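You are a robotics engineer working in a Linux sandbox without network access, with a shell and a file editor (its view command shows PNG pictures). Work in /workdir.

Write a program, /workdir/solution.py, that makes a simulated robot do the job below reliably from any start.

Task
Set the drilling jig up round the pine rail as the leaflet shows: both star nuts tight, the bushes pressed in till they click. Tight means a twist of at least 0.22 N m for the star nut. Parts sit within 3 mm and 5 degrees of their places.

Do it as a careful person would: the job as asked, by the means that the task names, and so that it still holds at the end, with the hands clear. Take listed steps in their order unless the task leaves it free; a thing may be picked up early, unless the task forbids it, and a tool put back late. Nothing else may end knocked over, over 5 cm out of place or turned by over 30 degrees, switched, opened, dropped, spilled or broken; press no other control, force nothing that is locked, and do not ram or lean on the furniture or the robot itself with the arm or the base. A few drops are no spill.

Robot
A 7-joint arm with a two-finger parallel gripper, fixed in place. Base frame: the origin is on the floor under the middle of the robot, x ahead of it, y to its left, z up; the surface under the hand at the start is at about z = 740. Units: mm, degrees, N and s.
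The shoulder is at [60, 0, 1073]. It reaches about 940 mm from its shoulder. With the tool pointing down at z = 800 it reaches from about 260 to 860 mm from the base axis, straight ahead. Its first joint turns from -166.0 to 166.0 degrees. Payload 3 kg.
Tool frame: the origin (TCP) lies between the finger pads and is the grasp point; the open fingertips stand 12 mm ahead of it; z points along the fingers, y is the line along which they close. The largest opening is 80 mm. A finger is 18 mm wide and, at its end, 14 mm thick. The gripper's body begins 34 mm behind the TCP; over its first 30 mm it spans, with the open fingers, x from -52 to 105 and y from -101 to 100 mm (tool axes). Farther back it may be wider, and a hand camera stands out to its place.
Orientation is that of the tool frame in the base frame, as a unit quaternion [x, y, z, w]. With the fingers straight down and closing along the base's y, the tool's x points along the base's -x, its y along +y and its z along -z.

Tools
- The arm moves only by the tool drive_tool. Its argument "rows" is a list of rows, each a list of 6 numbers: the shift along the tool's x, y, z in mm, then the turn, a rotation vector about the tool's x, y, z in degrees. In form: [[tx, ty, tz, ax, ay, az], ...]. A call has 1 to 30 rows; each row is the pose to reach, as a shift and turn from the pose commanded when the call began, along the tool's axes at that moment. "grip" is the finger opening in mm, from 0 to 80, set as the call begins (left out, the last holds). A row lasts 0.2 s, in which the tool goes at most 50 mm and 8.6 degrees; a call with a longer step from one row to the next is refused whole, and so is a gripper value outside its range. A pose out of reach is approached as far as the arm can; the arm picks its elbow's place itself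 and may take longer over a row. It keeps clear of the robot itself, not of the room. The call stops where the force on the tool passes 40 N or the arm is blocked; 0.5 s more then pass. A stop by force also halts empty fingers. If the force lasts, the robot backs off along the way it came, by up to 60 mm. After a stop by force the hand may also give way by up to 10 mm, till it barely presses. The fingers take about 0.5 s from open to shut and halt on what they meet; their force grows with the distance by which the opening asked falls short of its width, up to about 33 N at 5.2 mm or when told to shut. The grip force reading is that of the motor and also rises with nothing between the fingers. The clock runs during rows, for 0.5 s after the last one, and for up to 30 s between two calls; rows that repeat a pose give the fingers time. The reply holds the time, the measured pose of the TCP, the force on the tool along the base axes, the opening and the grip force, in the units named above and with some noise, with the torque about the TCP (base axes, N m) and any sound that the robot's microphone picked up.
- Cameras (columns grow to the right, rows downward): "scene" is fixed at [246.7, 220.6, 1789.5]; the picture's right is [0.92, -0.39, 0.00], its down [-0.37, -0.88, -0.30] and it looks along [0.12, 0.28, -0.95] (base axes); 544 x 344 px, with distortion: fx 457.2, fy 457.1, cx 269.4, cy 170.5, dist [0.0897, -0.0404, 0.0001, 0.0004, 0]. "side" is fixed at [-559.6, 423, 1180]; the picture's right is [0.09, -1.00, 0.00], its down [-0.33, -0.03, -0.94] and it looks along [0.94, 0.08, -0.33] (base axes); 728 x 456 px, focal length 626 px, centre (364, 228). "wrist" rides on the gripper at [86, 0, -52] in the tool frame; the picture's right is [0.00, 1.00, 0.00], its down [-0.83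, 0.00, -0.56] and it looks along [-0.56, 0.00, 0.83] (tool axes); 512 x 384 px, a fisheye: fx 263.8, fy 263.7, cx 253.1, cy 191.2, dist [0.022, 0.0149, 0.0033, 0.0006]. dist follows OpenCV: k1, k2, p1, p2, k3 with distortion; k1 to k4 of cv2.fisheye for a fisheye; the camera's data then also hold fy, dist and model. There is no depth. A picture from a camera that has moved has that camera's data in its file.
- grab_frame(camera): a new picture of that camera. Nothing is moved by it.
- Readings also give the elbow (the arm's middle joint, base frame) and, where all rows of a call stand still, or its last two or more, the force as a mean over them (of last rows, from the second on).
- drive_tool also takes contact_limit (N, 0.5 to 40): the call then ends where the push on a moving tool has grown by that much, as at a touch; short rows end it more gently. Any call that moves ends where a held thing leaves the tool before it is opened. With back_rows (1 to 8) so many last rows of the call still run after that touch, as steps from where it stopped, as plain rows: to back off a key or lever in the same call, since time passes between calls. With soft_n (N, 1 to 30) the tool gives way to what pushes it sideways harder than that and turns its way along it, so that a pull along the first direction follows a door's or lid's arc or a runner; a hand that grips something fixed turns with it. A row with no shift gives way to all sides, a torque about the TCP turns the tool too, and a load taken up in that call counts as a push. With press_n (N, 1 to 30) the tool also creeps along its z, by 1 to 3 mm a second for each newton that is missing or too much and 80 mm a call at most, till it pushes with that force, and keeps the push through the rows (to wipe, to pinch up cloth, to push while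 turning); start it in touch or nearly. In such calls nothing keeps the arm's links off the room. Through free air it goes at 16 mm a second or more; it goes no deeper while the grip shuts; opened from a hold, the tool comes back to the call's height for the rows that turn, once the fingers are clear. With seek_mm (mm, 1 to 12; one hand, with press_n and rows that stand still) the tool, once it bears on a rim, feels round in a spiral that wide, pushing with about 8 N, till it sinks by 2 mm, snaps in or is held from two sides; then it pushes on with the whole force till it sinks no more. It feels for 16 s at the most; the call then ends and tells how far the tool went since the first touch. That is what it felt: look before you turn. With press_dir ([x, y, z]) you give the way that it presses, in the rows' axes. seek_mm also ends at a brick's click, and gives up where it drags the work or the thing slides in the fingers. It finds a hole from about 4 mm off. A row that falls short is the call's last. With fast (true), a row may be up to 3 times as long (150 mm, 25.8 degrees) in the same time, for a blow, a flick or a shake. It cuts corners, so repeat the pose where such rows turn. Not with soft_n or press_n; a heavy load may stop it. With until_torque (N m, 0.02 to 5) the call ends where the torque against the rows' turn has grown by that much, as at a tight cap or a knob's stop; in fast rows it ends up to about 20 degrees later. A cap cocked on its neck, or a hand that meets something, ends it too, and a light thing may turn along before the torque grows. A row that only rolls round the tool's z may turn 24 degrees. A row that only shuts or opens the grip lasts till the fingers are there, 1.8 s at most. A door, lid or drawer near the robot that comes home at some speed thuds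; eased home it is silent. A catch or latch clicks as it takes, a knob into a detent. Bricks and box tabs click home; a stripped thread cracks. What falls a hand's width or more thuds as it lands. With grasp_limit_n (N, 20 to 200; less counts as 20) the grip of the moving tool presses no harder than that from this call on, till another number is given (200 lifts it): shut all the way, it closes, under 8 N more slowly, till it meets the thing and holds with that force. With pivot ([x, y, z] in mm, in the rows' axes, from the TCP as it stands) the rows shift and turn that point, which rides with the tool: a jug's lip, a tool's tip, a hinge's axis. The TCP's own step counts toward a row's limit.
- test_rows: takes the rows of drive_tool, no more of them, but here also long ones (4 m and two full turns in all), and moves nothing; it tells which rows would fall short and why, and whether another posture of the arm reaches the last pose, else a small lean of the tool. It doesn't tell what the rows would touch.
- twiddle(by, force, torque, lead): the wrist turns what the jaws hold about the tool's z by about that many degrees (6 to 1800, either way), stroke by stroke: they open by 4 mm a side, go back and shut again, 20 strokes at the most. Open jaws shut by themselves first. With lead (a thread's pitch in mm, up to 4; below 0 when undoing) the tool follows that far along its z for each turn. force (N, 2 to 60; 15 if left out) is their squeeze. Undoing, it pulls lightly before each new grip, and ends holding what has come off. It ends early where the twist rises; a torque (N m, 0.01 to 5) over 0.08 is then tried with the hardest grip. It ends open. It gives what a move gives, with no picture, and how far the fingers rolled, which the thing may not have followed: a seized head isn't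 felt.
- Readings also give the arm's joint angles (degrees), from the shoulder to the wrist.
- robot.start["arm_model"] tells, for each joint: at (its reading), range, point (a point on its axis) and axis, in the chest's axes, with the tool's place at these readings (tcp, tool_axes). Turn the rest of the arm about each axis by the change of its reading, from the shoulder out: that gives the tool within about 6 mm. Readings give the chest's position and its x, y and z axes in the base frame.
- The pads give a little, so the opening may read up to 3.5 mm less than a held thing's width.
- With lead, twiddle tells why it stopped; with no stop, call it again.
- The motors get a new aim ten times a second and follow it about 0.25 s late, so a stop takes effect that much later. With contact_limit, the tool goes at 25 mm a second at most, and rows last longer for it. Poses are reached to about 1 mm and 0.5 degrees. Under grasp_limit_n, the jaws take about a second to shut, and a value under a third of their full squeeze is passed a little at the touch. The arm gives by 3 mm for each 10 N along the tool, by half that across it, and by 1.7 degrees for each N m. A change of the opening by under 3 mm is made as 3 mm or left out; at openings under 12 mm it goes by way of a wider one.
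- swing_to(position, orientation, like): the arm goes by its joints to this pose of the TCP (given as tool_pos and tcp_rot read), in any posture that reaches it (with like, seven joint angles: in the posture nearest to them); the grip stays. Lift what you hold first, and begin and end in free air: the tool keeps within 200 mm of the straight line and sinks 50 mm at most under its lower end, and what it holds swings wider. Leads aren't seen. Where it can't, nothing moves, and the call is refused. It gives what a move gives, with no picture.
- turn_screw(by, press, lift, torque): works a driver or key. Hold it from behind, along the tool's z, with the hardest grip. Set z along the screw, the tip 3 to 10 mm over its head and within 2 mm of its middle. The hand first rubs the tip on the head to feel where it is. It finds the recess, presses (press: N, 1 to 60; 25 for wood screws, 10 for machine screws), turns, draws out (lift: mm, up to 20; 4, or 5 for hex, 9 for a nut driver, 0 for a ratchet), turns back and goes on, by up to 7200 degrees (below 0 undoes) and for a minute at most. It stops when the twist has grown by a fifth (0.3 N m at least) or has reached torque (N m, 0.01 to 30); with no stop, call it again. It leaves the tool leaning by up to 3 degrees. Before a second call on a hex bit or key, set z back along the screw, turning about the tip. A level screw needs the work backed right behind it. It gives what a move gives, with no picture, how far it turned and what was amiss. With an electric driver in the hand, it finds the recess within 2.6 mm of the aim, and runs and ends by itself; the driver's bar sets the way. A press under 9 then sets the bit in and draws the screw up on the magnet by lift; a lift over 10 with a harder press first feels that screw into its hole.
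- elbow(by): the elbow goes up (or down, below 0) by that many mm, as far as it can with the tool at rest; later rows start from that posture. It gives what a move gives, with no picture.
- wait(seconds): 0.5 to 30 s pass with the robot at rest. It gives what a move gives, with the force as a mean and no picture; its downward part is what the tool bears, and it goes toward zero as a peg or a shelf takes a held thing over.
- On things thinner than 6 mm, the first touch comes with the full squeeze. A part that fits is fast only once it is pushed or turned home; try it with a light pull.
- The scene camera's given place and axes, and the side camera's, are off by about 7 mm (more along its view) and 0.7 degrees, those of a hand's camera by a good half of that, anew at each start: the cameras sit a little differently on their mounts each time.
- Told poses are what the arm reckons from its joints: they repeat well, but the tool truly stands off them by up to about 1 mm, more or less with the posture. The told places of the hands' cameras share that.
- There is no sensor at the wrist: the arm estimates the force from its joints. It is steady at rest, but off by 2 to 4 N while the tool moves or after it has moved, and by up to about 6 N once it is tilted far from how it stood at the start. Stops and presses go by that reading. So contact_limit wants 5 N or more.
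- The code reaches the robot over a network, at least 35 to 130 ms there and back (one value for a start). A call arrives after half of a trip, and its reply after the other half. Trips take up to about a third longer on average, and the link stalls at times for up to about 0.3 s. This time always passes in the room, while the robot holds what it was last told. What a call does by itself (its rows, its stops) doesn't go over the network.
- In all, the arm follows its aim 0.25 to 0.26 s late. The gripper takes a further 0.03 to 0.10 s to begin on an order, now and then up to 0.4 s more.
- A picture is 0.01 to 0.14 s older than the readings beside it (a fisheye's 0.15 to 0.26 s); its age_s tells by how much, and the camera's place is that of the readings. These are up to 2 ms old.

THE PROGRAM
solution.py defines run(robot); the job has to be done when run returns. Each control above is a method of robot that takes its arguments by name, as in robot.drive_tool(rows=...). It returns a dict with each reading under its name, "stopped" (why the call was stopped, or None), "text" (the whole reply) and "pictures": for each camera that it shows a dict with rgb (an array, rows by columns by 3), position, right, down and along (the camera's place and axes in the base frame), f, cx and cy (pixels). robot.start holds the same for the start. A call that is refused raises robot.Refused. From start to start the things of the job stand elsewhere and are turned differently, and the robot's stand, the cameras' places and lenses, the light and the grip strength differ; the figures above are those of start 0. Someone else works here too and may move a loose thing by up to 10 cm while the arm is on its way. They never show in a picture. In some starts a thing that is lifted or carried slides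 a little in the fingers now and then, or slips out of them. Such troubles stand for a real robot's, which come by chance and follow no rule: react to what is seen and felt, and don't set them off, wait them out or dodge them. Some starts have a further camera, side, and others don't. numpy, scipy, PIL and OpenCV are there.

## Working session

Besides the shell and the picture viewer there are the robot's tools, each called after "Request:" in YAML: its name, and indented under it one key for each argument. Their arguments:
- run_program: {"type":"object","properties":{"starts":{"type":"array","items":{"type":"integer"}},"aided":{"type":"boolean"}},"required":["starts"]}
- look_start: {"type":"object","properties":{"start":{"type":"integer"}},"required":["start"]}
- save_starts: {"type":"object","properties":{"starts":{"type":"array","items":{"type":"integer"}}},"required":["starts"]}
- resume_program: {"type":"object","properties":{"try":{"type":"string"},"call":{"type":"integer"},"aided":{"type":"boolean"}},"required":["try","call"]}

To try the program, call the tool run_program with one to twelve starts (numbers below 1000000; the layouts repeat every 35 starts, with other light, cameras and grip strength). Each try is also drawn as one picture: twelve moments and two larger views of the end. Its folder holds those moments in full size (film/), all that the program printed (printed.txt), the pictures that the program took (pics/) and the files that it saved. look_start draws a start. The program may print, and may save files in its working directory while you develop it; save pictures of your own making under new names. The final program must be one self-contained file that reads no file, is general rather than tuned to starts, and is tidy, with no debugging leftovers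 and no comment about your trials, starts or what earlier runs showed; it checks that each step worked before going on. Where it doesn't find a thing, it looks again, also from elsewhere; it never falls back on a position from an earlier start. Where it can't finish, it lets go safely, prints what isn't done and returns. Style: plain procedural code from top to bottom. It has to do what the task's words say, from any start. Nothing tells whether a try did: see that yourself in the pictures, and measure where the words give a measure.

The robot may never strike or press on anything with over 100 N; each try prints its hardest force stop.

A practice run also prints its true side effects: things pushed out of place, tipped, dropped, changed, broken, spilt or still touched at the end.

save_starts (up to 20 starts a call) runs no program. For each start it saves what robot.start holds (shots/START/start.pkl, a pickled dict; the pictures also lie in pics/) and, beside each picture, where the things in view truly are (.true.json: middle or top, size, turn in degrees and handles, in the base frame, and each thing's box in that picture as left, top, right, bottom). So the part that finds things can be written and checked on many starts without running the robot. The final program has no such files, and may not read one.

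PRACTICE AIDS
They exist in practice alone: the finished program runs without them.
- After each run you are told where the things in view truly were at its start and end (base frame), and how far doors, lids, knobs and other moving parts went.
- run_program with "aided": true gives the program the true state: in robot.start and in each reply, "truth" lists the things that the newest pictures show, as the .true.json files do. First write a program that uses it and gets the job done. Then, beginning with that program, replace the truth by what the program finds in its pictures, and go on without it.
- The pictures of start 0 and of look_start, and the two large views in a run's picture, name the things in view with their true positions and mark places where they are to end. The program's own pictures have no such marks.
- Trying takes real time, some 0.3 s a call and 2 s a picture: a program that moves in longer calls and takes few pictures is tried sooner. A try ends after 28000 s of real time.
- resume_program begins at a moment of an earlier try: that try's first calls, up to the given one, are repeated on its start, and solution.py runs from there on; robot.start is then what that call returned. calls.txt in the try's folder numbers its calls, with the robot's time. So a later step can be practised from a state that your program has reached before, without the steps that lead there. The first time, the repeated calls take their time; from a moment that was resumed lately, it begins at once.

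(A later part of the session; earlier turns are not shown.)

Request:
run_program:
  starts: [39,43,49,50,59,61,72,99]

```text
start 39: the program ran to its end; ended at 1328 s after 538 calls; force stops 1, the hardest at 42 N; side effects: none; picture: runs/033_start39/film.png
truly, at the start (base frame, mm): rest pad middle [320.0, 724.0, 746.0], turned -142.0 degrees; rest pad middle [316.0, 837.0, 746.0], turned -97.0 degrees; round locating stop middle [333.0, 326.0, 753.0], turned 116.0 degrees; round locating stop middle [677.0, 569.0, 753.0], turned -28.0 degrees; round locating stop middle [171.0, 828.0, 753.0], turned -25.0 degrees; pine rail blank middle [189.0, 722.0, 750.0], turned 28.0 degrees; spacer sleeve middle [64.0, 794.0, 756.0], turned 150.0 degrees; spacer sleeve middle [80.0, 589.0, 756.0], turned 129.0 degrees; drill plate middle [460.0, 608.0, 759.0], turned -45.0 degrees; drill bush middle [470.0, 380.0, 752.0], turned 134.0 degrees; drill bush middle [719.0, 322.0, 751.0], turned 115.0 degrees; star nut middle [291.0, 416.0, 754.0], turned -158.0 degrees; star nut middle [650.0, 399.0, 754.0], turned 32.0 degrees
truly, at the end (base frame, mm): rest pad middle [329.0, 565.0, 762.0], turned -45.0 degrees; rest pad middle [416.0, 478.0, 762.0], turned 135.0 degrees; round locating stop middle [356.0, 592.0, 769.0], turned 124.0 degrees; round locating stop middle [345.0, 494.0, 769.0], turned -28.0 degrees; round locating stop middle [444.0, 505.0, 769.0], turned -79.0 degrees; pine rail blank middle [373.0, 520.0, 778.0], turned 134.0 degrees; spacer sleeve middle [452.0, 441.0, 772.0], turned 76.0 degrees; spacer sleeve middle [292.0, 601.0, 772.0], turned 54.0 degrees; drill plate middle [373.0, 521.0, 793.0], turned -45.0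 degrees; drill bush middle [422.0, 471.0, 801.0], turned 11.0 degrees; drill bush middle [323.0, 570.0, 801.0], turned -80.0 degrees; star nut middle [452.0, 441.0, 812.0], turned 7.0 degrees; star nut middle [293.0, 601.0, 812.0], turned 9.0 degrees; jig leaflet middle [561.0, 808.0, 873.0], turned -48.0 degrees
The pad has slipped out of the fingers.
The rail has slipped out of the fingers.
The plate has slipped out of the fingers.
The nut has slipped out of the fingers.
The nut has slipped out of the fingers.
The jig is set up.

start 43: the program ran to its end; ended at 1162 s after 504 calls; force stops 0; side effects: none; picture: runs/033_start43/film.png
truly, at the start (base frame, mm): rest pad middle [795.0, 260.0, 746.0], turned 9.0 degrees; rest pad middle [616.0, 358.0, 746.0], turned -87.0 degrees; round locating stop middle [365.0, -92.0, 753.0], turned 105.0 degrees; round locating stop middle [451.0, -343.0, 753.0], turned 175.0 degrees; round locating stop middle [445.0, -80.0, 753.0], turned 72.0 degrees; pine rail blank middle [581.0, 204.0, 750.0], turned -118.0 degrees; spacer sleeve middle [426.0, 60.0, 756.0], turned -142.0 degrees; spacer sleeve middle [403.0, 230.0, 756.0], turned 17.0 degrees; drill plate middle [705.0, -45.0, 759.0], turned -90.0 degrees; drill bush middle [757.0, 2.0, 751.0], turned -10.0 degrees; drill bush middle [778.0, -186.0, 751.0], turned 11.0 degrees; star nut middle [508.0, -294.0, 754.0], turned 23.0 degrees; star nut middle [841.0, -288.0, 754.0], turned 155.0 degrees
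truly, at the end (base frame, mm): rest pad middle [582.0, 17.0, 762.0], turned 89.0 degrees; rest pad middle [582.0, -107.0, 762.0], turned -90.0 degrees; round locating stop middle [620.0, -107.0, 769.0], turned 101.0 degrees; round locating stop middle [544.0, -45.0, 769.0], turned 175.0 degrees; round locating stop middle [621.0, 17.0, 769.0], turned 75.0 degrees; pine rail blank middle [583.0, -46.0, 778.0], turned -90.0 degrees; spacer sleeve middle [582.0, 68.0, 772.0], turned -88.0 degrees; spacer sleeve middle [623.0, -168.0, 772.0], turned -43.0 degrees; drill plate middle [582.0, -45.0, 793.0], turned -90.0 degrees; drill bush middle [582.0, -115.0, 800.0], turned -100.0 degrees; drill bush middle [582.0, 25.0, 800.0], turned 101.0 degrees; star nut middle [582.0, 68.0, 812.0], turned -43.0 degrees; star nut middle [582.0, -158.0, 811.0], turned -67.0 degrees; jig leaflet middle [919.0, -27.0, 873.0], turned -87.0 degrees
The pad has slipped out of the fingers.
The pad has slipped out of the fingers.
The sleeve has slipped out of the fingers.
The sleeve has slipped out of the fingers.
The nut has slipped out of the fingers.
The nut has slipped out of the fingers.
The jig is set up.

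start 49: the program ran to its end; ended at 467 s after 234 calls; force stops 0; side effects: none; picture: runs/033_start49/film.png
truly, at the start (base frame, mm): rest pad middle [626.0, 365.0, 746.0], turned -40.0 degrees; rest pad middle [667.0, -23.0, 746.0], turned 175.0 degrees; round locating stop middle [540.0, -338.0, 753.0], turned 48.0 degrees; round locating stop middle [478.0, -337.0, 753.0], turned -121.0 degrees; round locating stop middle [791.0, 202.0, 753.0], turned -91.0 degrees; pine rail blank middle [437.0, 307.0, 750.0], turned 157.0 degrees; spacer sleeve middle [467.0, 13.0, 756.0], turned 20.0 degrees; spacer sleeve middle [741.0, 268.0, 756.0], turned 109.0 degrees; drill plate middle [705.0, -45.0, 759.0], turned -90.0 degrees; drill bush middle [463.0, -231.0, 751.0], turned 106.0 degrees; drill bush middle [669.0, -337.0, 751.0], turned 153.0 degrees; star nut middle [538.0, -238.0, 754.0], turned 18.0 degrees; star nut middle [698.0, -217.0, 754.0], turned -7.0 degrees
truly, at the end (base frame, mm): 
The pad has slipped out of the fingers.
The pad has slipped out of the fingers.
The stop has slipped out of the fingers.
The sleeve has slipped out of the fingers.
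The sleeve has slipped out of the fingers.
CRASH

start 50: the program ran to its end; ended at 1344 s after 530 calls; force stops 0; side effects: none; picture: runs/033_start50/film.png
truly, at the start (base frame, mm): rest pad middle [645.0, 399.0, 746.0], turned 64.0 degrees; rest pad middle [751.0, 442.0, 746.0], turned -62.0 degrees; round locating stop middle [453.0, -236.0, 753.0], turned -135.0 degrees; round locating stop middle [502.0, 28.0, 753.0], turned -17.0 degrees; round locating stop middle [767.0, 536.0, 753.0], turned 56.0 degrees; pine rail blank middle [458.0, 325.0, 750.0], turned 16.0 degrees; spacer sleeve middle [791.0, 296.0, 756.0], turned -166.0 degrees; spacer sleeve middle [683.0, 299.0, 756.0], turned 130.0 degrees; drill plate middle [755.0, 105.0, 759.0], turned -90.0 degrees; drill bush middle [847.0, -56.0, 751.0], turned 165.0 degrees; drill bush middle [668.0, -271.0, 751.0], turned 83.0 degrees; star nut middle [726.0, -153.0, 754.0], turned -169.0 degrees; star nut middle [387.0, -260.0, 754.0], turned -32.0 degrees
truly, at the end (base frame, mm): rest pad middle [632.0, 167.0, 762.0], turned -90.0 degrees; rest pad middle [632.0, 43.0, 762.0], turned 90.0 degrees; round locating stop middle [670.0, 43.0, 769.0], turned -136.0 degrees; round locating stop middle [671.0, 167.0, 769.0], turned -15.0 degrees; round locating stop middle [594.0, 104.0, 769.0], turned -155.0 degrees; pine rail blank middle [632.0, 104.0, 778.0], turned 90.0 degrees; spacer sleeve middle [632.0, 218.0, 772.0], turned 148.0 degrees; spacer sleeve middle [632.0, -8.0, 772.0], turned 157.0 degrees; drill plate middle [632.0, 105.0, 793.0], turned -90.0 degrees; drill bush middle [632.0, 175.0, 801.0], turned -105.0 degrees; drill bush middle [632.0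, 35.0, 801.0], turned 68.0 degrees; star nut middle [632.0, 218.0, 812.0], turned 119.0 degrees; star nut middle [632.0, -8.0, 812.0], turned -38.0 degrees; jig leaflet middle [982.0, 210.0, 873.0], turned -94.0 degrees
The pad has slipped out of the fingers.
The pad has slipped out of the fingers.
The sleeve has slipped out of the fingers.
The sleeve has slipped out of the fingers.
The nut has slipped out of the fingers.
The nut has slipped out of the fingers.
The jig is set up.

start 59: the program ran to its end; ended at 465 s after 247 calls; force stops 0; side effects: none; picture: runs/033_start59/film.png
truly, at the start (base frame, mm): rest pad middle [587.0, 294.0, 746.0], turned -179.0 degrees; rest pad middle [653.0, 205.0, 746.0], turned 71.0 degrees; round locating stop middle [660.0, -309.0, 753.0], turned 177.0 degrees; round locating stop middle [467.0, -46.0, 753.0], turned -150.0 degrees; round locating stop middle [562.0, 219.0, 753.0], turned -170.0 degrees; pine rail blank middle [854.0, 263.0, 750.0], turned 162.0 degrees; spacer sleeve middle [394.0, 157.0, 756.0], turned -164.0 degrees; spacer sleeve middle [507.0, 247.0, 756.0], turned -148.0 degrees; drill plate middle [705.0, 5.0, 759.0], turned -90.0 degrees; drill bush middle [496.0, -365.0, 751.0], turned 8.0 degrees; drill bush middle [688.0, -186.0, 751.0], turned -64.0 degrees; star nut middle [356.0, -241.0, 754.0], turned 80.0 degrees; star nut middle [753.0, -178.0, 754.0], turned -146.0 degrees
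truly, at the end (base frame, mm): rest pad middle [582.0, -57.0, 762.0], turned 90.0 degrees; rest pad middle [582.0, 67.0, 762.0], turned -90.0 degrees; round locating stop middle [544.0, 5.0, 769.0], turned 178.0 degrees; round locating stop middle [621.0, 67.0, 769.0], turned -149.0 degrees; round locating stop middle [621.0, -57.0, 769.0], turned 74.0 degrees; pine rail blank middle [583.0, 4.0, 778.0], turned -90.0 degrees; spacer sleeve middle [582.0, 118.0, 772.0], turned -165.0 degrees; spacer sleeve middle [582.0, -108.0, 772.0], turned -148.0 degrees; drill plate middle [499.0, -79.0, 755.0], turned -82.0 degrees; drill bush middle [496.0, -365.0, 751.0], turned 8.0 degrees; drill bush middle [688.0, -186.0, 751.0], turned -64.0 degrees; star nut middle [356.0, -241.0, 754.0], turned 80.0 degrees; star nut middle [753.0, -178.0, 754.0], turned -146.0 degrees; jig leaflet middle [910.0, -62.0, 873.0], turned -91.0 degrees
The rail has slipped out of the fingers.
The plate has slipped out of the fingers.
Not done: plate, nut, nut, bush, bush.

start 61: the program ran to its end; ended at 3403 s after 1376 calls; force stops 0; side effects: none; picture: runs/033_start61/film.png
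truly, at the start (base frame, mm): rest pad middle [633.0, -449.0, 746.0], turned 36.0 degrees; rest pad middle [563.0, -376.0, 746.0], turned 57.0 degrees; round locating stop middle [71.0, -530.0, 753.0], turned -145.0 degrees; round locating stop middle [95.0, -712.0, 753.0], turned 74.0 degrees; round locating stop middle [444.0, -236.0, 753.0], turned 14.0 degrees; pine rail blank middle [648.0, -249.0, 750.0], turned -163.0 degrees; spacer sleeve middle [389.0, -114.0, 756.0], turned -179.0 degrees; spacer sleeve middle [282.0, -381.0, 756.0], turned 11.0 degrees; drill plate middle [467.0, -530.0, 759.0], turned -135.0 degrees; drill bush middle [264.0, -716.0, 751.0], turned -3.0 degrees; drill bush middle [114.0, -602.0, 751.0], turned 68.0 degrees; star nut middle [127.0, -490.0, 754.0], turned -162.0 degrees; star nut middle [205.0, -755.0, 754.0], turned -127.0 degrees
truly, at the end (base frame, mm): rest pad middle [336.0, -487.0, 762.0], turned 45.0 degrees; rest pad middle [423.0, -400.0, 762.0], turned 45.0 degrees; round locating stop middle [451.0, -427.0, 770.0], turned -148.0 degrees; round locating stop middle [353.0, -416.0, 769.0], turned 122.0 degrees; round locating stop middle [363.0, -514.0, 769.0], turned 13.0 degrees; pine rail blank middle [379.0, -443.0, 778.0], turned -137.0 degrees; spacer sleeve middle [300.0, -523.0, 772.0], turned 16.0 degrees; spacer sleeve middle [460.0, -364.0, 772.0], turned 24.0 degrees; drill plate middle [359.0, -482.0, 793.0], turned -125.0 degrees; drill bush middle [735.0, -17.0, 752.0], turned 44.0 degrees; drill bush middle [635.0, -360.0, 751.0], turned 180.0 degrees; star nut middle [300.0, -523.0, 812.0], turned -33.0 degrees; star nut middle [460.0, -363.0, 812.0], turned -105.0 degrees; lock ring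 middle [803.0, -112.0, 748.0], turned -135.0 degrees; thumb nut middle [744.0, -44.0, 747.0], turned -135.0 degrees; filter bowl middle [864.0, -51.0, 791.0], turned -135.0 degrees
The sleeve has slipped out of the fingers.
The rail has slipped out of the fingers.
The plate has slipped out of the fingers.
The nut has slipped out of the fingers.
The nut has slipped out of the fingers.
The bush has slipped out of the fingers.
The bush has slipped out of the fingers.
The bush has slipped out of the fingers.
The bush has slipped out of the fingers.
Not done: bush, bush.

start 72: the program ran to its end; ended at 1122 s after 458 calls; force stops 0; side effects: none; picture: runs/033_start72/film.png
truly, at the start (base frame, mm): rest pad middle [742.0, -28.0, 746.0], turned -178.0 degrees; rest pad middle [363.0, 198.0, 746.0], turned 33.0 degrees; round locating stop middle [757.0, -366.0, 753.0], turned 15.0 degrees; round locating stop middle [359.0, -278.0, 753.0], turned 62.0 degrees; round locating stop middle [676.0, 181.0, 753.0], turned 17.0 degrees; pine rail blank middle [432.0, 338.0, 750.0], turned -169.0 degrees; spacer sleeve middle [756.0, 31.0, 756.0], turned 91.0 degrees; spacer sleeve middle [581.0, 414.0, 756.0], turned -87.0 degrees; drill plate middle [705.0, 5.0, 759.0], turned -90.0 degrees; drill bush middle [675.0, -186.0, 751.0], turned 126.0 degrees; drill bush middle [812.0, -98.0, 751.0], turned -19.0 degrees; star nut middle [683.0, -281.0, 754.0], turned -86.0 degrees; star nut middle [392.0, -48.0, 754.0], turned 133.0 degrees
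truly, at the end (base frame, mm): rest pad middle [582.0, -57.0, 762.0], turned 91.0 degrees; rest pad middle [582.0, 67.0, 762.0], turned -90.0 degrees; round locating stop middle [544.0, 5.0, 769.0], turned 75.0 degrees; round locating stop middle [621.0, -57.0, 769.0], turned 78.0 degrees; round locating stop middle [621.0, 67.0, 769.0], turned 12.0 degrees; pine rail blank middle [582.0, 5.0, 778.0], turned -90.0 degrees; spacer sleeve middle [582.0, 118.0, 772.0], turned 50.0 degrees; spacer sleeve middle [630.0, -88.0, 768.0], turned 8.0 degrees; drill plate middle [582.0, 5.0, 793.0], turned -90.0 degrees; drill bush middle [582.0, 75.0, 800.0], turned -160.0 degrees; drill bush middle [582.0, -65.0, 800.0], turned -109.0 degrees; star nut middle [582.0, 118.0, 812.0], turned -100.0 degrees; star nut middle [582.0, -108.0, 811.0], turned 33.0 degrees; jig leaflet middle [943.0, 12.0, 873.0], turned -90.0 degrees
The pad has slipped out of the fingers.
The pad has slipped out of the fingers.
The sleeve has slipped out of the fingers.
The sleeve has slipped out of the fingers.
The nut has slipped out of the fingers.
The nut has slipped out of the fingers.
The jig is set up.

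start 99: the program ran to its end; ended at 463 s after 231 calls; force stops 0; side effects: none; picture: runs/033_start99/film.png
truly, at the start (base frame, mm): rest pad middle [349.0, 692.0, 746.0], turned 79.0 degrees; rest pad middle [399.0, 745.0, 746.0], turned -141.0 degrees; round locating stop middle [730.0, 184.0, 753.0], turned 116.0 degrees; round locating stop middle [857.0, 351.0, 753.0], turned 178.0 degrees; round locating stop middle [324.0, 795.0, 753.0], turned 10.0 degrees; pine rail blank middle [220.0, 496.0, 750.0], turned 92.0 degrees; spacer sleeve middle [360.0, 404.0, 756.0], turned 128.0 degrees; spacer sleeve middle [438.0, 694.0, 756.0], turned -35.0 degrees; drill plate middle [601.0, 538.0, 759.0], turned -45.0 degrees; drill bush middle [430.0, 402.0, 751.0], turned 12.0 degrees; drill bush middle [465.0, 344.0, 751.0], turned 167.0 degrees; star nut middle [422.0, 283.0, 754.0], turned -145.0 degrees; star nut middle [761.0, 366.0, 754.0], turned 28.0 degrees
truly, at the end (base frame, mm): rest pad middle [470.0, 495.0, 762.0], turned -45.0 degrees; rest pad middle [558.0, 407.0, 762.0], turned 135.0 degrees; round locating stop middle [497.0, 521.0, 769.0], turned 117.0 degrees; round locating stop middle [487.0, 423.0, 769.0], turned -176.0 degrees; round locating stop middle [585.0, 434.0, 769.0], turned 6.0 degrees; pine rail blank middle [465.0, 449.0, 779.0], turned -161.0 degrees; spacer sleeve middle [434.0, 530.0, 772.0], turned 93.0 degrees; spacer sleeve middle [594.0, 370.0, 772.0], turned -155.0 degrees; drill plate middle [601.0, 538.0, 759.0], turned -45.0 degrees; drill bush middle [430.0, 402.0, 751.0], turned 12.0 degrees; drill bush middle [465.0, 344.0, 751.0], turned 167.0 degrees; star nut middle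 [422.0, 283.0, 754.0], turned -145.0 degrees; star nut middle [761.0, 366.0, 754.0], turned 28.0 degrees; thumb nut middle [114.0, 815.0, 747.0], turned -45.0 degrees; lock ring middle [183.0, 873.0, 748.0], turned -45.0 degrees; baffle disc middle [58.0, 871.0, 745.0], turned -45.0 degrees
The sleeve has slipped out of the fingers.
The sleeve has slipped out of the fingers.
The rail has slipped out of the fingers.
Not done: rail, plate, nut, nut, bush, bush.
```

```bash
cd /workdir && tail -12 runs/033_start49/trace.txt | cut -c1-170; for s in 43 72; do grep -A3 "inject sleeve" runs/033_start$s/trace.txt | cut -c1-110; done; grep -A14 "inject plate" runs/033_start61/trace.txt | grep -v measure_hold | cut -c1-150; grep -A6 "inject plate" runs/033_start59/trace.txt | cut -c1-130;  grep -A6 "inject rail" runs/033_start99/trace.txt | cut -c1-130
```

```text
    return _insert(world, seat)
  File "solution.py", line 1739, in g
    r = f(world, *a, **k)
  File "solution.py", line 1466, in insert
    arrived = travel(world, raised(seat_stance(world, seat), above + 5))
                                   ~~~~~~~~~~~^^^^^^^^^^^^^
  File "solution.py", line 1451, in seat_stance
    return stance_of(frame @ inverse(world['held']['pose']))
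                                     ~~~~~~~~~~~~~^^^^^^^^
TypeError: 'NoneType' object is not subscriptable

cpu 70
[169] inject sleeve at [-24.0, -29.0, 114.0, -268.0, -0.0, -0.0]
[177 335s] search: sleeve[-275.4, -177.7, 16.0] up1.00 yaw0 s0.98; sleeve[-86.8, 13.5, 32.0] up1.00 yaw0 s1.01
[183 352s] measure_hold: True d[-0.4, -0.2, -0.5] turn[0.0, -1.0, 0.0] open 23.0
[184 353s] pick_up: sleeve[-86.8, 13.5, 32.0] up1.00 yaw0 s1.01 -> [-86.5, 13.4, 43.0, 60.0, 0.0, 0.0] direct=
--
[202] inject sleeve at [123.0, 41.0, 101.0, -269.0, -0.0, 0.0]
[208 397s] seated: sleeve True [0.2, 0.2, 0.4] tilt 0.2
[214 407s] measure_hold: True d[0.1, 0.2, -0.5] turn[-0.2, -0.1, -0.2] open 44.5
[215 408s] pick_up: rail[-249.2, 1.1, 10.0] up1.00 yaw152 s1.04 -> [-221.6, -14.8, 17.0, -207.7, 0.0, 0.0] dir
[176] inject sleeve at [-107.0, -14.0, 107.0, 89.0, -0.0, 0.0]
[184 350s] seated: sleeve False NONE
[204 398s] search: sleeve[-411.0, -1.8, 16.0] up1.00 yaw0 s0.96; sleeve[-104.8, -37.8, 32.0] up1.00 yaw0 s1.00
[210 412s] measure_hold: True d[-2.3, 0.0, 0.0] turn[-0.2, 0.6, 0.0] open 22.8
--
[230] inject sleeve at [74.0, 14.0, 118.0, 73.0, -0.0, -0.0]
[234 461s] seated: sleeve True [-0.1, -0.0, -1.2] tilt 0.0
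[240 472s] measure_hold: True d[-0.1, 0.2, -0.6] turn[-0.0, -0.0, -0.3] open 44.4
[241 473s] pick_up: rail[-332.6, -151.1, 10.0] up1.00 yaw101 s1.02 -> [-325.6, -180.6, 17.0, -258.9, 0.0, 0.0]
[331] inject plate at [44.0, 5.0, 118.0, -174.0, 0.0, 0.0]
[339 559s] seated: plate True [0.2, -0.6, -0.8] tilt 0.5
[346 570s] pick_up: nut[211.3, -145.4, 14.0] up1.00 yaw32 s0.97 -> [212.0, -145.9, 26.0, 152.2, 0.0, 0.0] direct=True m7 cost 4
[348] inject nut at [-3.0, 32.0, 132.0, -253.0, -0.0, 0.0]
[356 592s] search: nut[343.5, 97.0, 14.0] up1.00 yaw7 s0.98; nut[4.9, 47.4, 33.5] up0.00 yaw165 s0.84
[362 610s] pick_up: nut[4.9, 47.4, 33.5] up0.00 yaw165 s0.84 FAILED
[369 628s] search: nut[343.5, 97.0, 14.0] up1.00 yaw7 s0.98; nut[4.9, 48.1, 32.4] up0.05 yaw165 s0.85
[375 647s] pick_up: nut[4.9, 48.1, 32.4] up0.05 yaw165 s0.85 FAILED
[382 666s] search: nut[343.5, 97.0, 14.0] up1.00 yaw7 s0.98; nut[5.0, 47.6, 33.5] up0.00 yaw166 s0.85
[388 684s] pick_up: nut[5.0, 47.6, 33.5] up0.00 yaw166 s0.85 FAILED
[395 703s] search: nut[343.5, 97.0, 14.0] up1.00 yaw7 s0.98; nut[4.8, 47.3, 33.5] up0.00 yaw166 s0.81
[402 722s] pick_up: nut[4.8, 47.3, 33.5] up0.00 yaw166 s0.81 FAILED
[409 740s] search: nut[343.5, 97.0, 14.0] up1.00 yaw7 s0.98; nut[5.0, 48.1, 32.8] up0.04 yaw166 s0.86
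[415 759s] pick_up: nut[5.0, 48.1, 32.8] up0.04 yaw166 s0.86 FAILED
[230] inject plate at [52.0, -48.0, 118.0, -180.0, -0.0, 0.0]
[238 428s] search: plate[84.5, -82.9, 16.2] up0.82 yaw-172 s1.01
[238 428s] make_room: False
[238 428s] slide_free: False [41.0, -48.6, 152.7, 10.1, -14.9, 0.0]
[240 436s] search: plate[92.3, -80.8, 5.0] up1.00 yaw-172 s0.85
[240 436s] make_room: False
[242 442s] slide_free: True [91.8, -82.4, 81.6, 79.4, -0.2, 0.1]
[210] inject rail at [-6.0, -26.0, 109.0, -160.0, 0.0, 0.0]
[218 428s] seated: rail False NONE
[224 445s] search: rail[-33.6, -35.5, 39.0] up0.68 yaw64 s0.98
[224 445s] make_room: False
[224 445s] slide_free: False [-9.0, -28.6, 151.3, 10.2, -14.8, -0.3]
[226 451s] search: rail[-33.6, -35.2, 39.6] up0.68 yaw64 s0.95
[226 451s] make_room: False
```

```bash
cd /workdir && ls && wc -l src/*.py && cat mk.sh && cat dev/tail.py
```

```text
dev
mk.sh
pics
runs
shots
solution.py
src
src_old
start0
   13 src/a_head.py
  152 src/b_geom.py
   68 src/c_parts.py
  145 src/d_cam.py
  159 src/e_move.py
  389 src/f_sight.py
  151 src/g_survey.py
  227 src/h_plan.py
  418 src/i_work.py
 1722 total
#!/bin/sh
cd /workdir
if [ "$1" = clean ]; then cat src/*.py > solution.py; else (cat src/*.py; echo; echo "$1"; cat dev/tail.py) > solution.py; fi
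python3 -c "import ast;ast.parse(open('solution.py').read())" && wc -l solution.py


# ================= development tail
import pickle, time as _time, traceback as _tb
_run = run
def _show(t): return f"{t['kind']}{place_of(t).round(1).tolist()} up{t['pose'][2,2]:.2f} yaw{bearing(t['pose'][:3,0]):.0f} s{t.get('score',0):.2f}"
_LOG = []
_OUT = []
def _say(*a):
    _OUT.append(' '.join(str(x) for x in a))
def _wrap(name, after):
    f = globals()[name]
    def g(world, *a, **k):
        pre = dict(held=world['held'] and dict(world['held']))
        r = f(world, *a, **k)
        s = after(world, a, r, pre)
        if s is not None: _say(f"[{len(_LOG)} {world['reading']['time']:.0f}s] {name}:", s)
        return r
    globals()[name] = g
def _r(x, n=1): return np.round(np.array(x, float), n).tolist()
def _hold(w, a, r, pre):
    h0, h1 = pre['held']['pose'], w['held']['pose']; k = w['held']['kind']
    return f"{r} d{_r(middle(k,h1)-middle(k,h0))} turn{_r(turn_of(h1@inverse(h0)))} open {w['opening']}"
_wrap('calibrate', lambda w, a, r, p: f"share {r:.2f} mount {_r(w['mount'][:3,3])} z0 {inverse(w['origin'])[2,3]:.1f}")
_wrap('find_leaflet', lambda w, a, r, p: f"{_r(r[:2,3],0)} {bearing(r[:3,0]):.0f}")
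_wrap('take_stock', lambda w, a, r, p: f"{r} " + '; '.join(_show(t) for t in w['loose']))
_wrap('measure_hold', _hold)
_wrap('pick_up', lambda w, a, r, p: _show(a[0]) + (' FAILED' if r is None else f" -> {_r(r['stance'])} direct={r['direct']} m{r['margin']} cost {r['cost']:.0f}"))
_wrap('put_down', lambda w, a, r, p: f"{_r(here(w))}")
_wrap('insert', lambda w, a, r, p: f"{r} " + (f"off {_r(here(w)-seat_stance(w,a[0]))}" if w['held'] else 'LOST'))
_wrap('tighten', lambda w, a, r, p: f"{r} {_r(here(w))}")
_wrap('make_room', lambda w, a, r, p: f"{r}")
_wrap('slide_free', lambda w, a, r, p: f"{r} {_r(here(w))}")
_wrap('hook_in', lambda w, a, r, p: f"{_r(here(w)-a[0])} F{w['reading']['ft_force']} {w['reading']['stopped']}")
_wrap('press_home', lambda w, a, r, p: f"{r}")
_wrap('search', lambda w, a, r, p: '; '.join(_show(t) for t in w['loose'] if t['kind'] == a[0]))
_wrap('seated', lambda w, a, r, p: f"{a[0][0]} {r[1]} " + ('NONE' if r[0] is None else f"{_r(r[0][:3,3]-a[0][1])} tilt {np.degrees(np.arccos(min(1,r[0][2,2]))):.1f}"))
_wrap('travel', lambda w, a, r, p: None if r else f"SHORT of {_r(a[0])} at {_r(here(w))}")
_INJECT = globals().get('_INJECT', 0)
if _INJECT:
    _insert, _seen = insert, set()
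    def insert(world, seat):
        rng = world.setdefault('rng', np.random.default_rng(int(abs(world['robot'].start['tool_pos'][1]) * 10) + _INJECT))
        if seat not in _seen and seat[0] in _KINDS:
            _seen.add(seat)
            at = np.array([rng.uniform(-140, 140), rng.uniform(-60, 80)]) * ((0.4, 1) if seat[0] in LONG else (1, 1))
            travel(world, np.r_[at, rng.uniform(100, 120) + 15 * (seat[0] in HEADED), seat[2] + rng.uniform(-25, 25), 0, 0])
            if holding(world):
                stand(world, 2, grip=min(80, world['opening'] + 7)); _say(f'[{len(_LOG)}] inject {seat[0]} at {_r(here(world), 0)}')
                holding(world); return False
        return _insert(world, seat)
_wrap('unscrew', lambda w, a, r, p: f"{_r(r[:3,3])} {_r(here(w))}")
if globals().get('_UNSCREW'):
    _seated, _once = seated, set()
    def seated(world, seat, proud=0.0):
        r = _seated(world, seat, proud)
        if seat[0] == 'nut' and seat not in _once: _once.add(seat); return r[0], False
        return r
class _Robot:
    def __init__(s, robot): s.r = robot; s.start = robot.start; s.Refused = robot.Refused
    def __getattr__(s, name):
        def call(**k):
            r = getattr(s.r, name)(**k)
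            _LOG.append((name, k, r))
            st = r.get('stopped')
            if (st and 'as much as was asked' not in st and 'twist at' not in st) or r.get('heard'): _say(f"[{len(_LOG)}]   {name} {(st or '')[:90]} {r.get('heard') or ''}")
            return r
        return call
def run(robot):
    t0 = _time.process_time()
    if _INJECT: globals()['_KINDS'] = _GROUPS[int(abs(robot.start['tool_pos'][1]) * 10) % len(_GROUPS)]
    try: _run(_Robot(robot))
    except Exception: _say(_tb.format_exc()); print('CRASH')
    finally:
        if type(robot).__name__ != 'Replay':
            pickle.dump((robot.start, _LOG), open('replay.pkl', 'wb'))
            open('trace.txt', 'w').write('\n'.join(_OUT) + f'\ncpu {_time.process_time()-t0:.0f}\n')
```

```bash
cd /workdir && cat src/a_head.py src/b_geom.py src/c_parts.py src/d_cam.py
```

```text
"""Sets the drilling jig up round the pine rail, in the leaflet's order.

Lengths are in mm. A pose is a 4 x 4 matrix. The jig's frame lies on the table under the middle of the
base, x along the rail, y toward the leaflet, z up. Everything is measured with the hand camera, by
fitting the edges of the parts' shapes to its pictures; the camera's mount is calibrated on the base.
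"""
import itertools

import cv2
import numpy as np
from scipy.ndimage import median_filter
from scipy.spatial.transform import Rotation


# ---------------------------------------------------------------- poses and shapes

def pose(place=(0, 0, 0), turn=(0, 0, 0)):
    """Pose from a place and a rotation vector in degrees."""
    out = np.eye(4)
    out[:3, :3] = cv2.Rodrigues(np.radians(np.array(turn, float)))[0]
    out[:3, 3] = place
    return out


def inverse(frame):
    out = np.eye(4)
    out[:3, :3] = frame[:3, :3].T
    out[:3, 3] = -frame[:3, :3].T @ frame[:3, 3]
    return out


def carry(frame, points):
    return np.asarray(points, float) @ frame[:3, :3].T + frame[:3, 3]


def turn_of(frame):
    return Rotation.from_matrix(frame[:3, :3]).as_rotvec(degrees=True)


def bearing(vector):
    return np.degrees(np.arctan2(vector[1], vector[0]))


def wrap(angle, period=360):
    return (angle + period / 2) % period - period / 2


def unit(vectors):
    return vectors / (np.linalg.norm(vectors, axis=-1, keepdims=True) + 1e-12)


def best_of(scored):
    """The item with the highest score, of pairs of a score and an item."""
    return max(scored, key=lambda pair: pair[0], default=(0, None))[1]


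def rod(x, y, radius, low, high):
    """An upright cylinder."""
    return {'at': np.array([x, y], float), 'radius': radius, 'low': low, 'high': high}


def slab(x, y, length, width, low, high):
    """An upright box."""
    return {'at': np.array([x, y], float), 'half': np.array([length, width]) / 2, 'low': low, 'high': high}


def hole(x, y, radius, low, high):
    """An upright bore, of which only the rims count."""
    return dict(rod(x, y, radius, low, high), hole=True)


def rim(piece, step):
    """Points round a piece's outline, about a step apart, and their outward normals."""
    if 'half' in piece:
        corners = np.array([[1, -1], [1, 1], [-1, 1], [-1, -1], [1, -1]]) * piece['half']
        points, normals = [], []
        for a, b in zip(corners[:-1], corners[1:]):
            count = max(2, int(np.linalg.norm(b - a) / step))
            points.append(a + (b - a) * ((np.arange(count) + 0.5) / count)[:, None])
            normals.append(np.tile(unit(np.array([b[1] - a[1], a[0] - b[0]])), (count, 1)))
        return np.vstack(points) + piece['at'], np.vstack(normals)
    angle = np.linspace(0, 2 * np.pi, max(12, int(7 * piece['radius'] / step)), endpoint=False)
    radius = piece['radius'] + piece.get('lobes', 0) * np.cos(6 * angle)
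    points = radius[:, None] * np.c_[np.cos(angle), np.sin(angle)]
    along = np.roll(points, -1, 0) - np.roll(points, 1, 0)
    return points + piece['at'], unit(np.c_[along[:, 1], -along[:, 0]])


def shape_points(shape, step=3):
    """Points on the upper and lower rims of a shape's solid pieces."""
    return np.vstack([np.c_[points, np.full(len(points), z)] for piece in shape if not piece.get('hole')
                      for points in rim(piece, step)[:1] for z in (piece['low'], piece['high'])])


def uprights(piece, eye):
    """The places and outward normals of a piece's upright edges that show from an eye."""
    if 'half' in piece:
        signs = np.array([[1, -1], [1, 1], [-1, 1], [-1, -1]])
        points = signs * piece['half'] + piece['at']
        facing = signs * (eye[:2] - points) > 0
        keep = facing.sum(1) == 1
        return points[keep], signs[keep] * 0.7071
    if 'lobes' in piece:
        points, normals = rim(piece, 0.5)
        facing = np.sum(normals * (eye[:2] - points), 1) > 0
        keep = (facing != np.roll(facing, 1)) & (np.linalg.norm(points - piece['at'], axis=1) > piece['radius'])
        return points[keep], normals[keep]
    away = eye[:2] - piece['at']
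    spread = np.arccos(min(1.0, piece['radius'] / (np.linalg.norm(away) + 1e-9)))
    angle = np.arctan2(away[1], away[0]) + np.array([-spread, spread] if spread > 0.5 else [])
    normals = np.c_[np.cos(angle), np.sin(angle)]
    return piece['at'] + piece['radius'] * normals, normals


def shape_edges(shape, eye, step):
    """Edge points of a shape seen from an eye: places, tangents, outward directions, whether on the outline."""
    found = []
    for piece in shape:
        points, normals = rim(piece, step)
        side = np.sum(normals * (eye[:2] - points), 1) > 0
        count = len(points)
        for z, sign in ((piece['high'], 1), (piece['low'], -1)):
            face = sign * (eye[2] - z) > 0
            keep = np.full(count, face) if piece.get('hole') else side | face
            outward = np.c_[normals, np.full(count, sign * (0.0 if face else 1.0))]
            block = np.c_[points, np.full(count, z), -normals[:, 1], normals[:, 0], np.zeros(count),
                          outward, (side != face) & (not piece.get('hole'))]
            found.append(block[keep])
        if not piece.get('hole'):
            levels = np.arange(piece['low'] + step / 2, piece['high'], step)
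            for point, normal in zip(*uprights(piece, eye)):
                block = np.tile(np.r_[point, 0, 0, 0, 1, normal, 0, 1], (len(levels), 1))
                block[:, 2] = levels
                found.append(block)
    table = np.vstack(found)
    return table[:, :3], table[:, 3:6], table[:, 6:9], table[:, 9] > 0


def entry(shape, frame, eye, points, grow=0.0):
    """How far along each line from the eye to a point it first meets the shape (1 at the point, inf if never)."""
    back = inverse(frame)
    start = carry(back, eye)
    line = carry(back, points) - start
    line[np.abs(line) < 1e-9] = 1e-9
    first = np.full(line.shape[:-1], np.inf)
    for piece in shape:
        if piece.get('hole'):
            continue
        origin = start[:2] - piece['at']
        a, b = (piece['low'] - grow - start[2]) / line[..., 2], (piece['high'] + grow - start[2]) / line[..., 2]
        near, far = np.minimum(a, b), np.maximum(a, b)
        if 'half' in piece:
            for k in (0, 1):
                half = piece['half'][k] + grow
                a, b = (-half - origin[k]) / line[..., k], (half - origin[k]) / line[..., k]
                near, far = np.maximum(near, np.minimum(a, b)), np.minimum(far, np.maximum(a, b))
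        else:
            square = line[..., 0] ** 2 + line[..., 1] ** 2
            middle = -(line[..., :2] @ origin) / square
            room = middle ** 2 - (origin @ origin - (piece['radius'] + grow) ** 2) / square
            root = np.sqrt(np.maximum(room, 0))
            near, far = np.maximum(near, middle - root), np.where(room > 0, np.minimum(far, middle + root), -1)
        first = np.where((near < far) & (far > 0), np.minimum(first, near), first)
    return first


# ---------------------------------------------------------------- the jig and its parts

TABLE_HEIGHT = 740.0
SIDES = (-1, 1)
DECK = 16.0
STUD_X, STUD_TOP = 113.0, 69.5
PAD_X, STOP_Y, BUSH_X = 62.0, 38.3, 70.0
STOP_PLACES = [(-PAD_X, STOP_Y), (PAD_X, STOP_Y), (0.0, -STOP_Y)]
BASE = ([slab(0, 0, 299.5, 129.5, 0, DECK)]
        + [rod(s * STUD_X, 0, 3.9, DECK, STUD_TOP) for s in SIDES]
        + [rod(s * PAD_X, t * 12, 2.8, DECK, 23.6) for s in SIDES for t in SIDES]
        + [rod(x, y, 3.9, DECK, 33) for x, y in STOP_PLACES])
TABS = [slab(s * 160, 0, 23, 24, 0, 5) for s in SIDES] + [rod(s * 160, 0, 5.5, 5, 9) for s in SIDES]
RACKS = ([slab(255, 23, 110, 42, 0, 14)] + [slab(s * 84, 123, 12, 56, 0, 14) for s in SIDES]
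         + [slab(s * 84, 123 + t * 24.5, 12, 7, 14, 20) for s in SIDES for t in SIDES])
# The leaflet is a tent card. Its frame lies in its bottom edge and leans back with its face.
LEAFLET_WIDTH, LEAFLET_LEAN = 420.0, 26.5
LEAFLET_FACE = [slab(0, 0.5, LEAFLET_WIDTH, 1, 0, 297)]
LEAFLET = [slab(0, 77, LEAFLET_WIDTH + 12, 150, 0, 300)]

# Each part stands on z = 0 of its own frame, the way up that it is fitted, with its length along x.
# rests: the turns about x in which it can lie on a level top. hold: the height of the grasp point when it
# is fitted. waist: where it is taken when it lies otherwise. rise: how far it goes down on to its seat.
PARTS = {
    'pad': dict(shape=[slab(0, 0, 41.8, 25.8, 0, 12)] + [hole(s * 12, 0, 3.4, 0, 12) for s in SIDES],
                colour='red', count=2, rests=(0, 90), hold=17, waist=6, rise=8),
    'stop': dict(shape=[rod(0, 0, 14.6, 0, 27)],
                 colour='black', count=3, rests=(0, 90), hold=21, waist=18, rise=17),
    'sleeve': dict(shape=[rod(0, 0, 11.9, 0, 32), hole(0, 0, 4.6, 0, 32)],
                   colour='grey', count=2, rests=(0, 90), hold=27, waist=19, rise=54),
    'rail': dict(shape=[slab(0, 0, 199.8, 44.8, 0, 20)],
                 colour='wood', count=1, rests=(0, 90), hold=17, waist=10, rise=20),
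    'plate': dict(shape=[slab(0, 0, 259.8, 39.8, 0, 10)] + [hole(s * STUD_X, 0, 4.4, 0, 10) for s in SIDES]
                  + [hole(s * BUSH_X, 0, 7.0, 0, 10) for s in SIDES],
                  colour='blue', count=1, rests=(0,), hold=13.5, waist=5, rise=22),
    'nut': dict(shape=[rod(0, 0, 9.5, 0, 15.5), dict(rod(0, 0, 17.5, 15.5, 28), lobes=2.2)],
                colour='yellow', count=2, rests=(0, 62, 90, 180), hold=26, waist=22, rise=5),
    'bush': dict(shape=[rod(0, 0, 6.5, 0, 9.5), rod(0, 0, 11.8, 9.5, 23)],
                 colour='yellow', count=2, rests=(0, 90, 180), hold=23, waist=17.5, rise=9),
}
ROUND = ('stop', 'sleeve', 'nut', 'bush')
HEADED = ('nut', 'bush')
LONG = ('rail', 'plate')
POINTS = {kind: shape_points(part['shape']) for kind, part in PARTS.items()}
SIZE = {kind: np.ptp(points, axis=0) for kind, points in POINTS.items()}


def middle(kind, frame):
    return carry(frame, (0, 0, SIZE[kind][2] / 2))


def lowest(kind, frame):
    return carry(frame, POINTS[kind])[:, 2].min()


def resting(kind, rest, yaw, place):
    """The pose of a part that lies on a level top, its middle over a place of that top."""
    frame = pose(turn=(0, 0, yaw)) @ pose(turn=(rest, 0, 0))
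    frame[:3, 3] = np.subtract(place, np.r_[middle(kind, frame)[:2], lowest(kind, frame)])
    return frame


def nudged(kind, frame, shift, turn):
    """A part's pose, shifted and turned about its middle."""
    centre = middle(kind, frame)
    return pose(centre + shift, turn) @ pose(-centre) @ frame


# ---------------------------------------------------------------- the hand camera

def told_camera(picture):
    out = np.eye(4)
    out[:3, :3] = Rotation.from_matrix(np.c_[picture['right'], picture['down'], picture['along']]).as_matrix()
    out[:3, 3] = picture['position']
    return out


def bend(lens, angle):
    k, square = lens['dist'], angle * angle
    return angle * (1 + square * (k[0] + square * (k[1] + square * (k[2] + square * k[3]))))


def project(lens, points):
    """Pixels of points given in the camera's frame."""
    aside = np.hypot(points[..., 0], points[..., 1]) + 1e-9
    scale = bend(lens, np.minimum(np.arctan2(aside, points[..., 2]), 1.6)) / aside
    return np.stack([lens['cx'] + lens['f'] * scale * points[..., 0],
                     lens['cy'] + lens['fy'] * scale * points[..., 1]], -1)


def pixel_rays(lens, shape):
    """The unit ray of every pixel, in the camera's frame."""
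    x, y = np.meshgrid((np.arange(shape[1]) - lens['cx']) / lens['f'], (np.arange(shape[0]) - lens['cy']) / lens['fy'])
    bent = np.hypot(x, y) + 1e-9
    angles = np.linspace(0, 1.6, 800)
    angle = np.interp(bent, bend(lens, angles), angles)
    return np.stack([x / bent * np.sin(angle), y / bent * np.sin(angle), np.cos(angle)], -1)


def sample(image, pixels, how=cv2.INTER_LINEAR):
    """The image's values at any array of pixels."""
    flat = pixels.reshape(-1, 2).astype(np.float32)
    count = len(flat)
    flat = np.vstack([flat, np.zeros((1000 - count % 1000, 2), np.float32)]).reshape(-1, 1000, 2)
    values = cv2.remap(image, flat, None, how, borderMode=cv2.BORDER_REPLICATE)
    return values.reshape((-1,) + image.shape[2:])[:count].reshape(pixels.shape[:-1] + image.shape[2:])


def finger_shape(opening):
    """The fingers and the underside of the hand, in the tool's frame, as they hide things."""
    shape = [slab(0, 0, 34, 197, -70, -33)]
    for side in (-1, 1):
        shape += [slab(0, side * (opening / 2 + 7), 19, 15, -12, 12.5),
                  slab(0, side * (opening / 2 + 15), 21, 16, -19, -9),
                  slab(0, side * (opening / 2 + 20), 23, 27, -34, -17)]
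    return shape


def camera_of(world, view):
    return view['tool'] @ world['mount']


def in_frame(view, pixels, border):
    rows, columns = view['image'].shape[:2]
    return ((pixels[..., 0] > border) & (pixels[..., 0] < columns - 1 - border) & (pixels[..., 1] > border)
            & (pixels[..., 1] < rows - 1 - border)
            & (np.hypot(pixels[..., 0] - columns / 2, pixels[..., 1] - rows / 2) < 0.585 * columns))


def hand_cover(view):
    return [(finger_shape(view['opening']), view['tool'])]


def seen_edges(world, view, shape, frame, covers, step):
    """The edge points of a shape that show in a view: places in its frame, pixels, outward normals, outline flags."""
    camera = camera_of(world, view)
    eye = camera[:3, 3]
    local = inverse(camera) @ frame
    points, tangents, outward, outline = shape_edges(shape, carry(inverse(frame), eye), step)
    pixels = project(world['lens'], carry(local, points))
    along = unit(project(world['lens'], carry(local, points + 0.1 * tangents)) - pixels)
    normals = np.c_[along[:, 1], -along[:, 0]]
    out = project(world['lens'], carry(local, points + 0.1 * outward)) - pixels
    normals *= np.where(np.sum(normals * out, 1) < 0, -1, 1)[:, None]
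    placed = carry(frame, points)
    keep = in_frame(view, pixels, 5) & (entry(shape, frame, eye, placed, -0.4) > 0.99)
    for cover, cover_frame in covers:
        keep &= entry(cover, cover_frame, eye, placed, 0.6) > 1
    return points[keep], pixels[keep], normals[keep], outline[keep]


def find_edges(image, pixels, normals, reach):
    """Along each normal, the distance in pixels to the likeliest edge, and that edge's contrast."""
    steps = np.arange(-reach - 1, reach + 1.01, 0.5)
    along = np.c_[-normals[:, 1], normals[:, 0]]
    line = pixels[:, None] + steps[None, :, None] * normals[:, None]
    profile = sum(sample(image, line + k * along[:, None], cv2.INTER_CUBIC) for k in (-1, 0, 1)) / 3
    change = profile[:, 2:] - profile[:, :-2]
    grey = change.mean(2, keepdims=True)
    slope = np.sqrt(3 * grey[..., 0] ** 2 + 4 * np.sum((change - grey) ** 2, 2))
    steps = steps[1:-1]
    peak = (slope[:, 1:-1] >= slope[:, :-2]) & (slope[:, 1:-1] >= slope[:, 2:])
    score = peak * np.sqrt(slope[:, 1:-1]) * np.exp(-0.5 * (steps[1:-1] / (0.8 * reach)) ** 2)
    best, row = score.argmax(1) + 1, np.arange(len(pixels))
    a, b, c = slope[row, best - 1], slope[row, best], slope[row, best + 1]
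    return steps[best] + np.clip(0.25 * (a - c) / (a - 2 * b + c - 1e-9), -0.5, 0.5), b * (score.max(1) > 0)


def fit_edges(world, sights, spread, reaches, step=1.5):
    """Finds the numbers that lay shapes' edges on the pictures' edges.

    A sight is a view, a shape, a function from the numbers to the shape's pose, and the shapes that may hide it.
    The numbers start at zero and are expected within their spread. Returns them, and the share of the outline
    that met an edge, with a little more or less for the inner edges.
    """
    spread = np.array(spread, float)
    numbers = np.zeros(len(spread))
    share = 0.0
    for reach in reaches:
        rows = []
        for view, shape, placing, covers in sights:
            frame = placing(numbers)
            points, pixels, normals, outline = seen_edges(world, view, shape, frame, covers, step)
            if len(points) < 6:
                continue
            offset, contrast = find_edges(view['image'], pixels, normals, reach)
            back = inverse(camera_of(world, view))
            slopes = np.zeros((len(points), len(spread)))
            for k, nudge in enumerate(0.01 * np.eye(len(spread))):
                moved = project(world['lens'], carry(back @ placing(numbers + nudge), points))
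                slopes[:, k] = np.sum((moved - pixels) * normals, 1) / 0.01
            trust = np.clip(contrast / view['grain'] / 4 - 0.5, 0, 1) * np.where(outline, 1, 0.6)
            rows.append((slopes, offset, trust, outline, (np.abs(offset) < 1.2) & (contrast > 2.5 * view['grain'])))
        if not rows:
            return numbers, 0.0
        slopes, offset, trust, outline, met = (np.concatenate(column) for column in zip(*rows))
        change = np.zeros(len(spread))
        for width in (0.6 * reach, 0.35 * reach, 0.3 * reach):
            weight = trust / (1 + ((offset - slopes @ change) / width) ** 2) ** 2 / (0.5 * reach) ** 2
            change = np.linalg.solve(np.diag(spread ** -2) + slopes.T @ (slopes * weight[:, None]),
                                     slopes.T @ (weight * offset) - numbers / spread ** 2)
        numbers = numbers + change
        share = met[outline].sum() / max(outline.sum(), 1) + 0.1 * np.sum(met[~outline] - 0.5) / (np.sum(~outline) + 5)
    return numbers, share


def make_view(world, picture, opening):
    image = picture['rgb'].astype(np.float32)
    rough = np.abs(image[:, 1:] - image[:, :-1]).sum(2)
    return {'image': image, 'opening': opening, 'grain': max(0.8, 0.35 * float(np.median(rough))),
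            'tool': world['origin'] @ told_camera(picture) @ inverse(world['told_mount'])}
```

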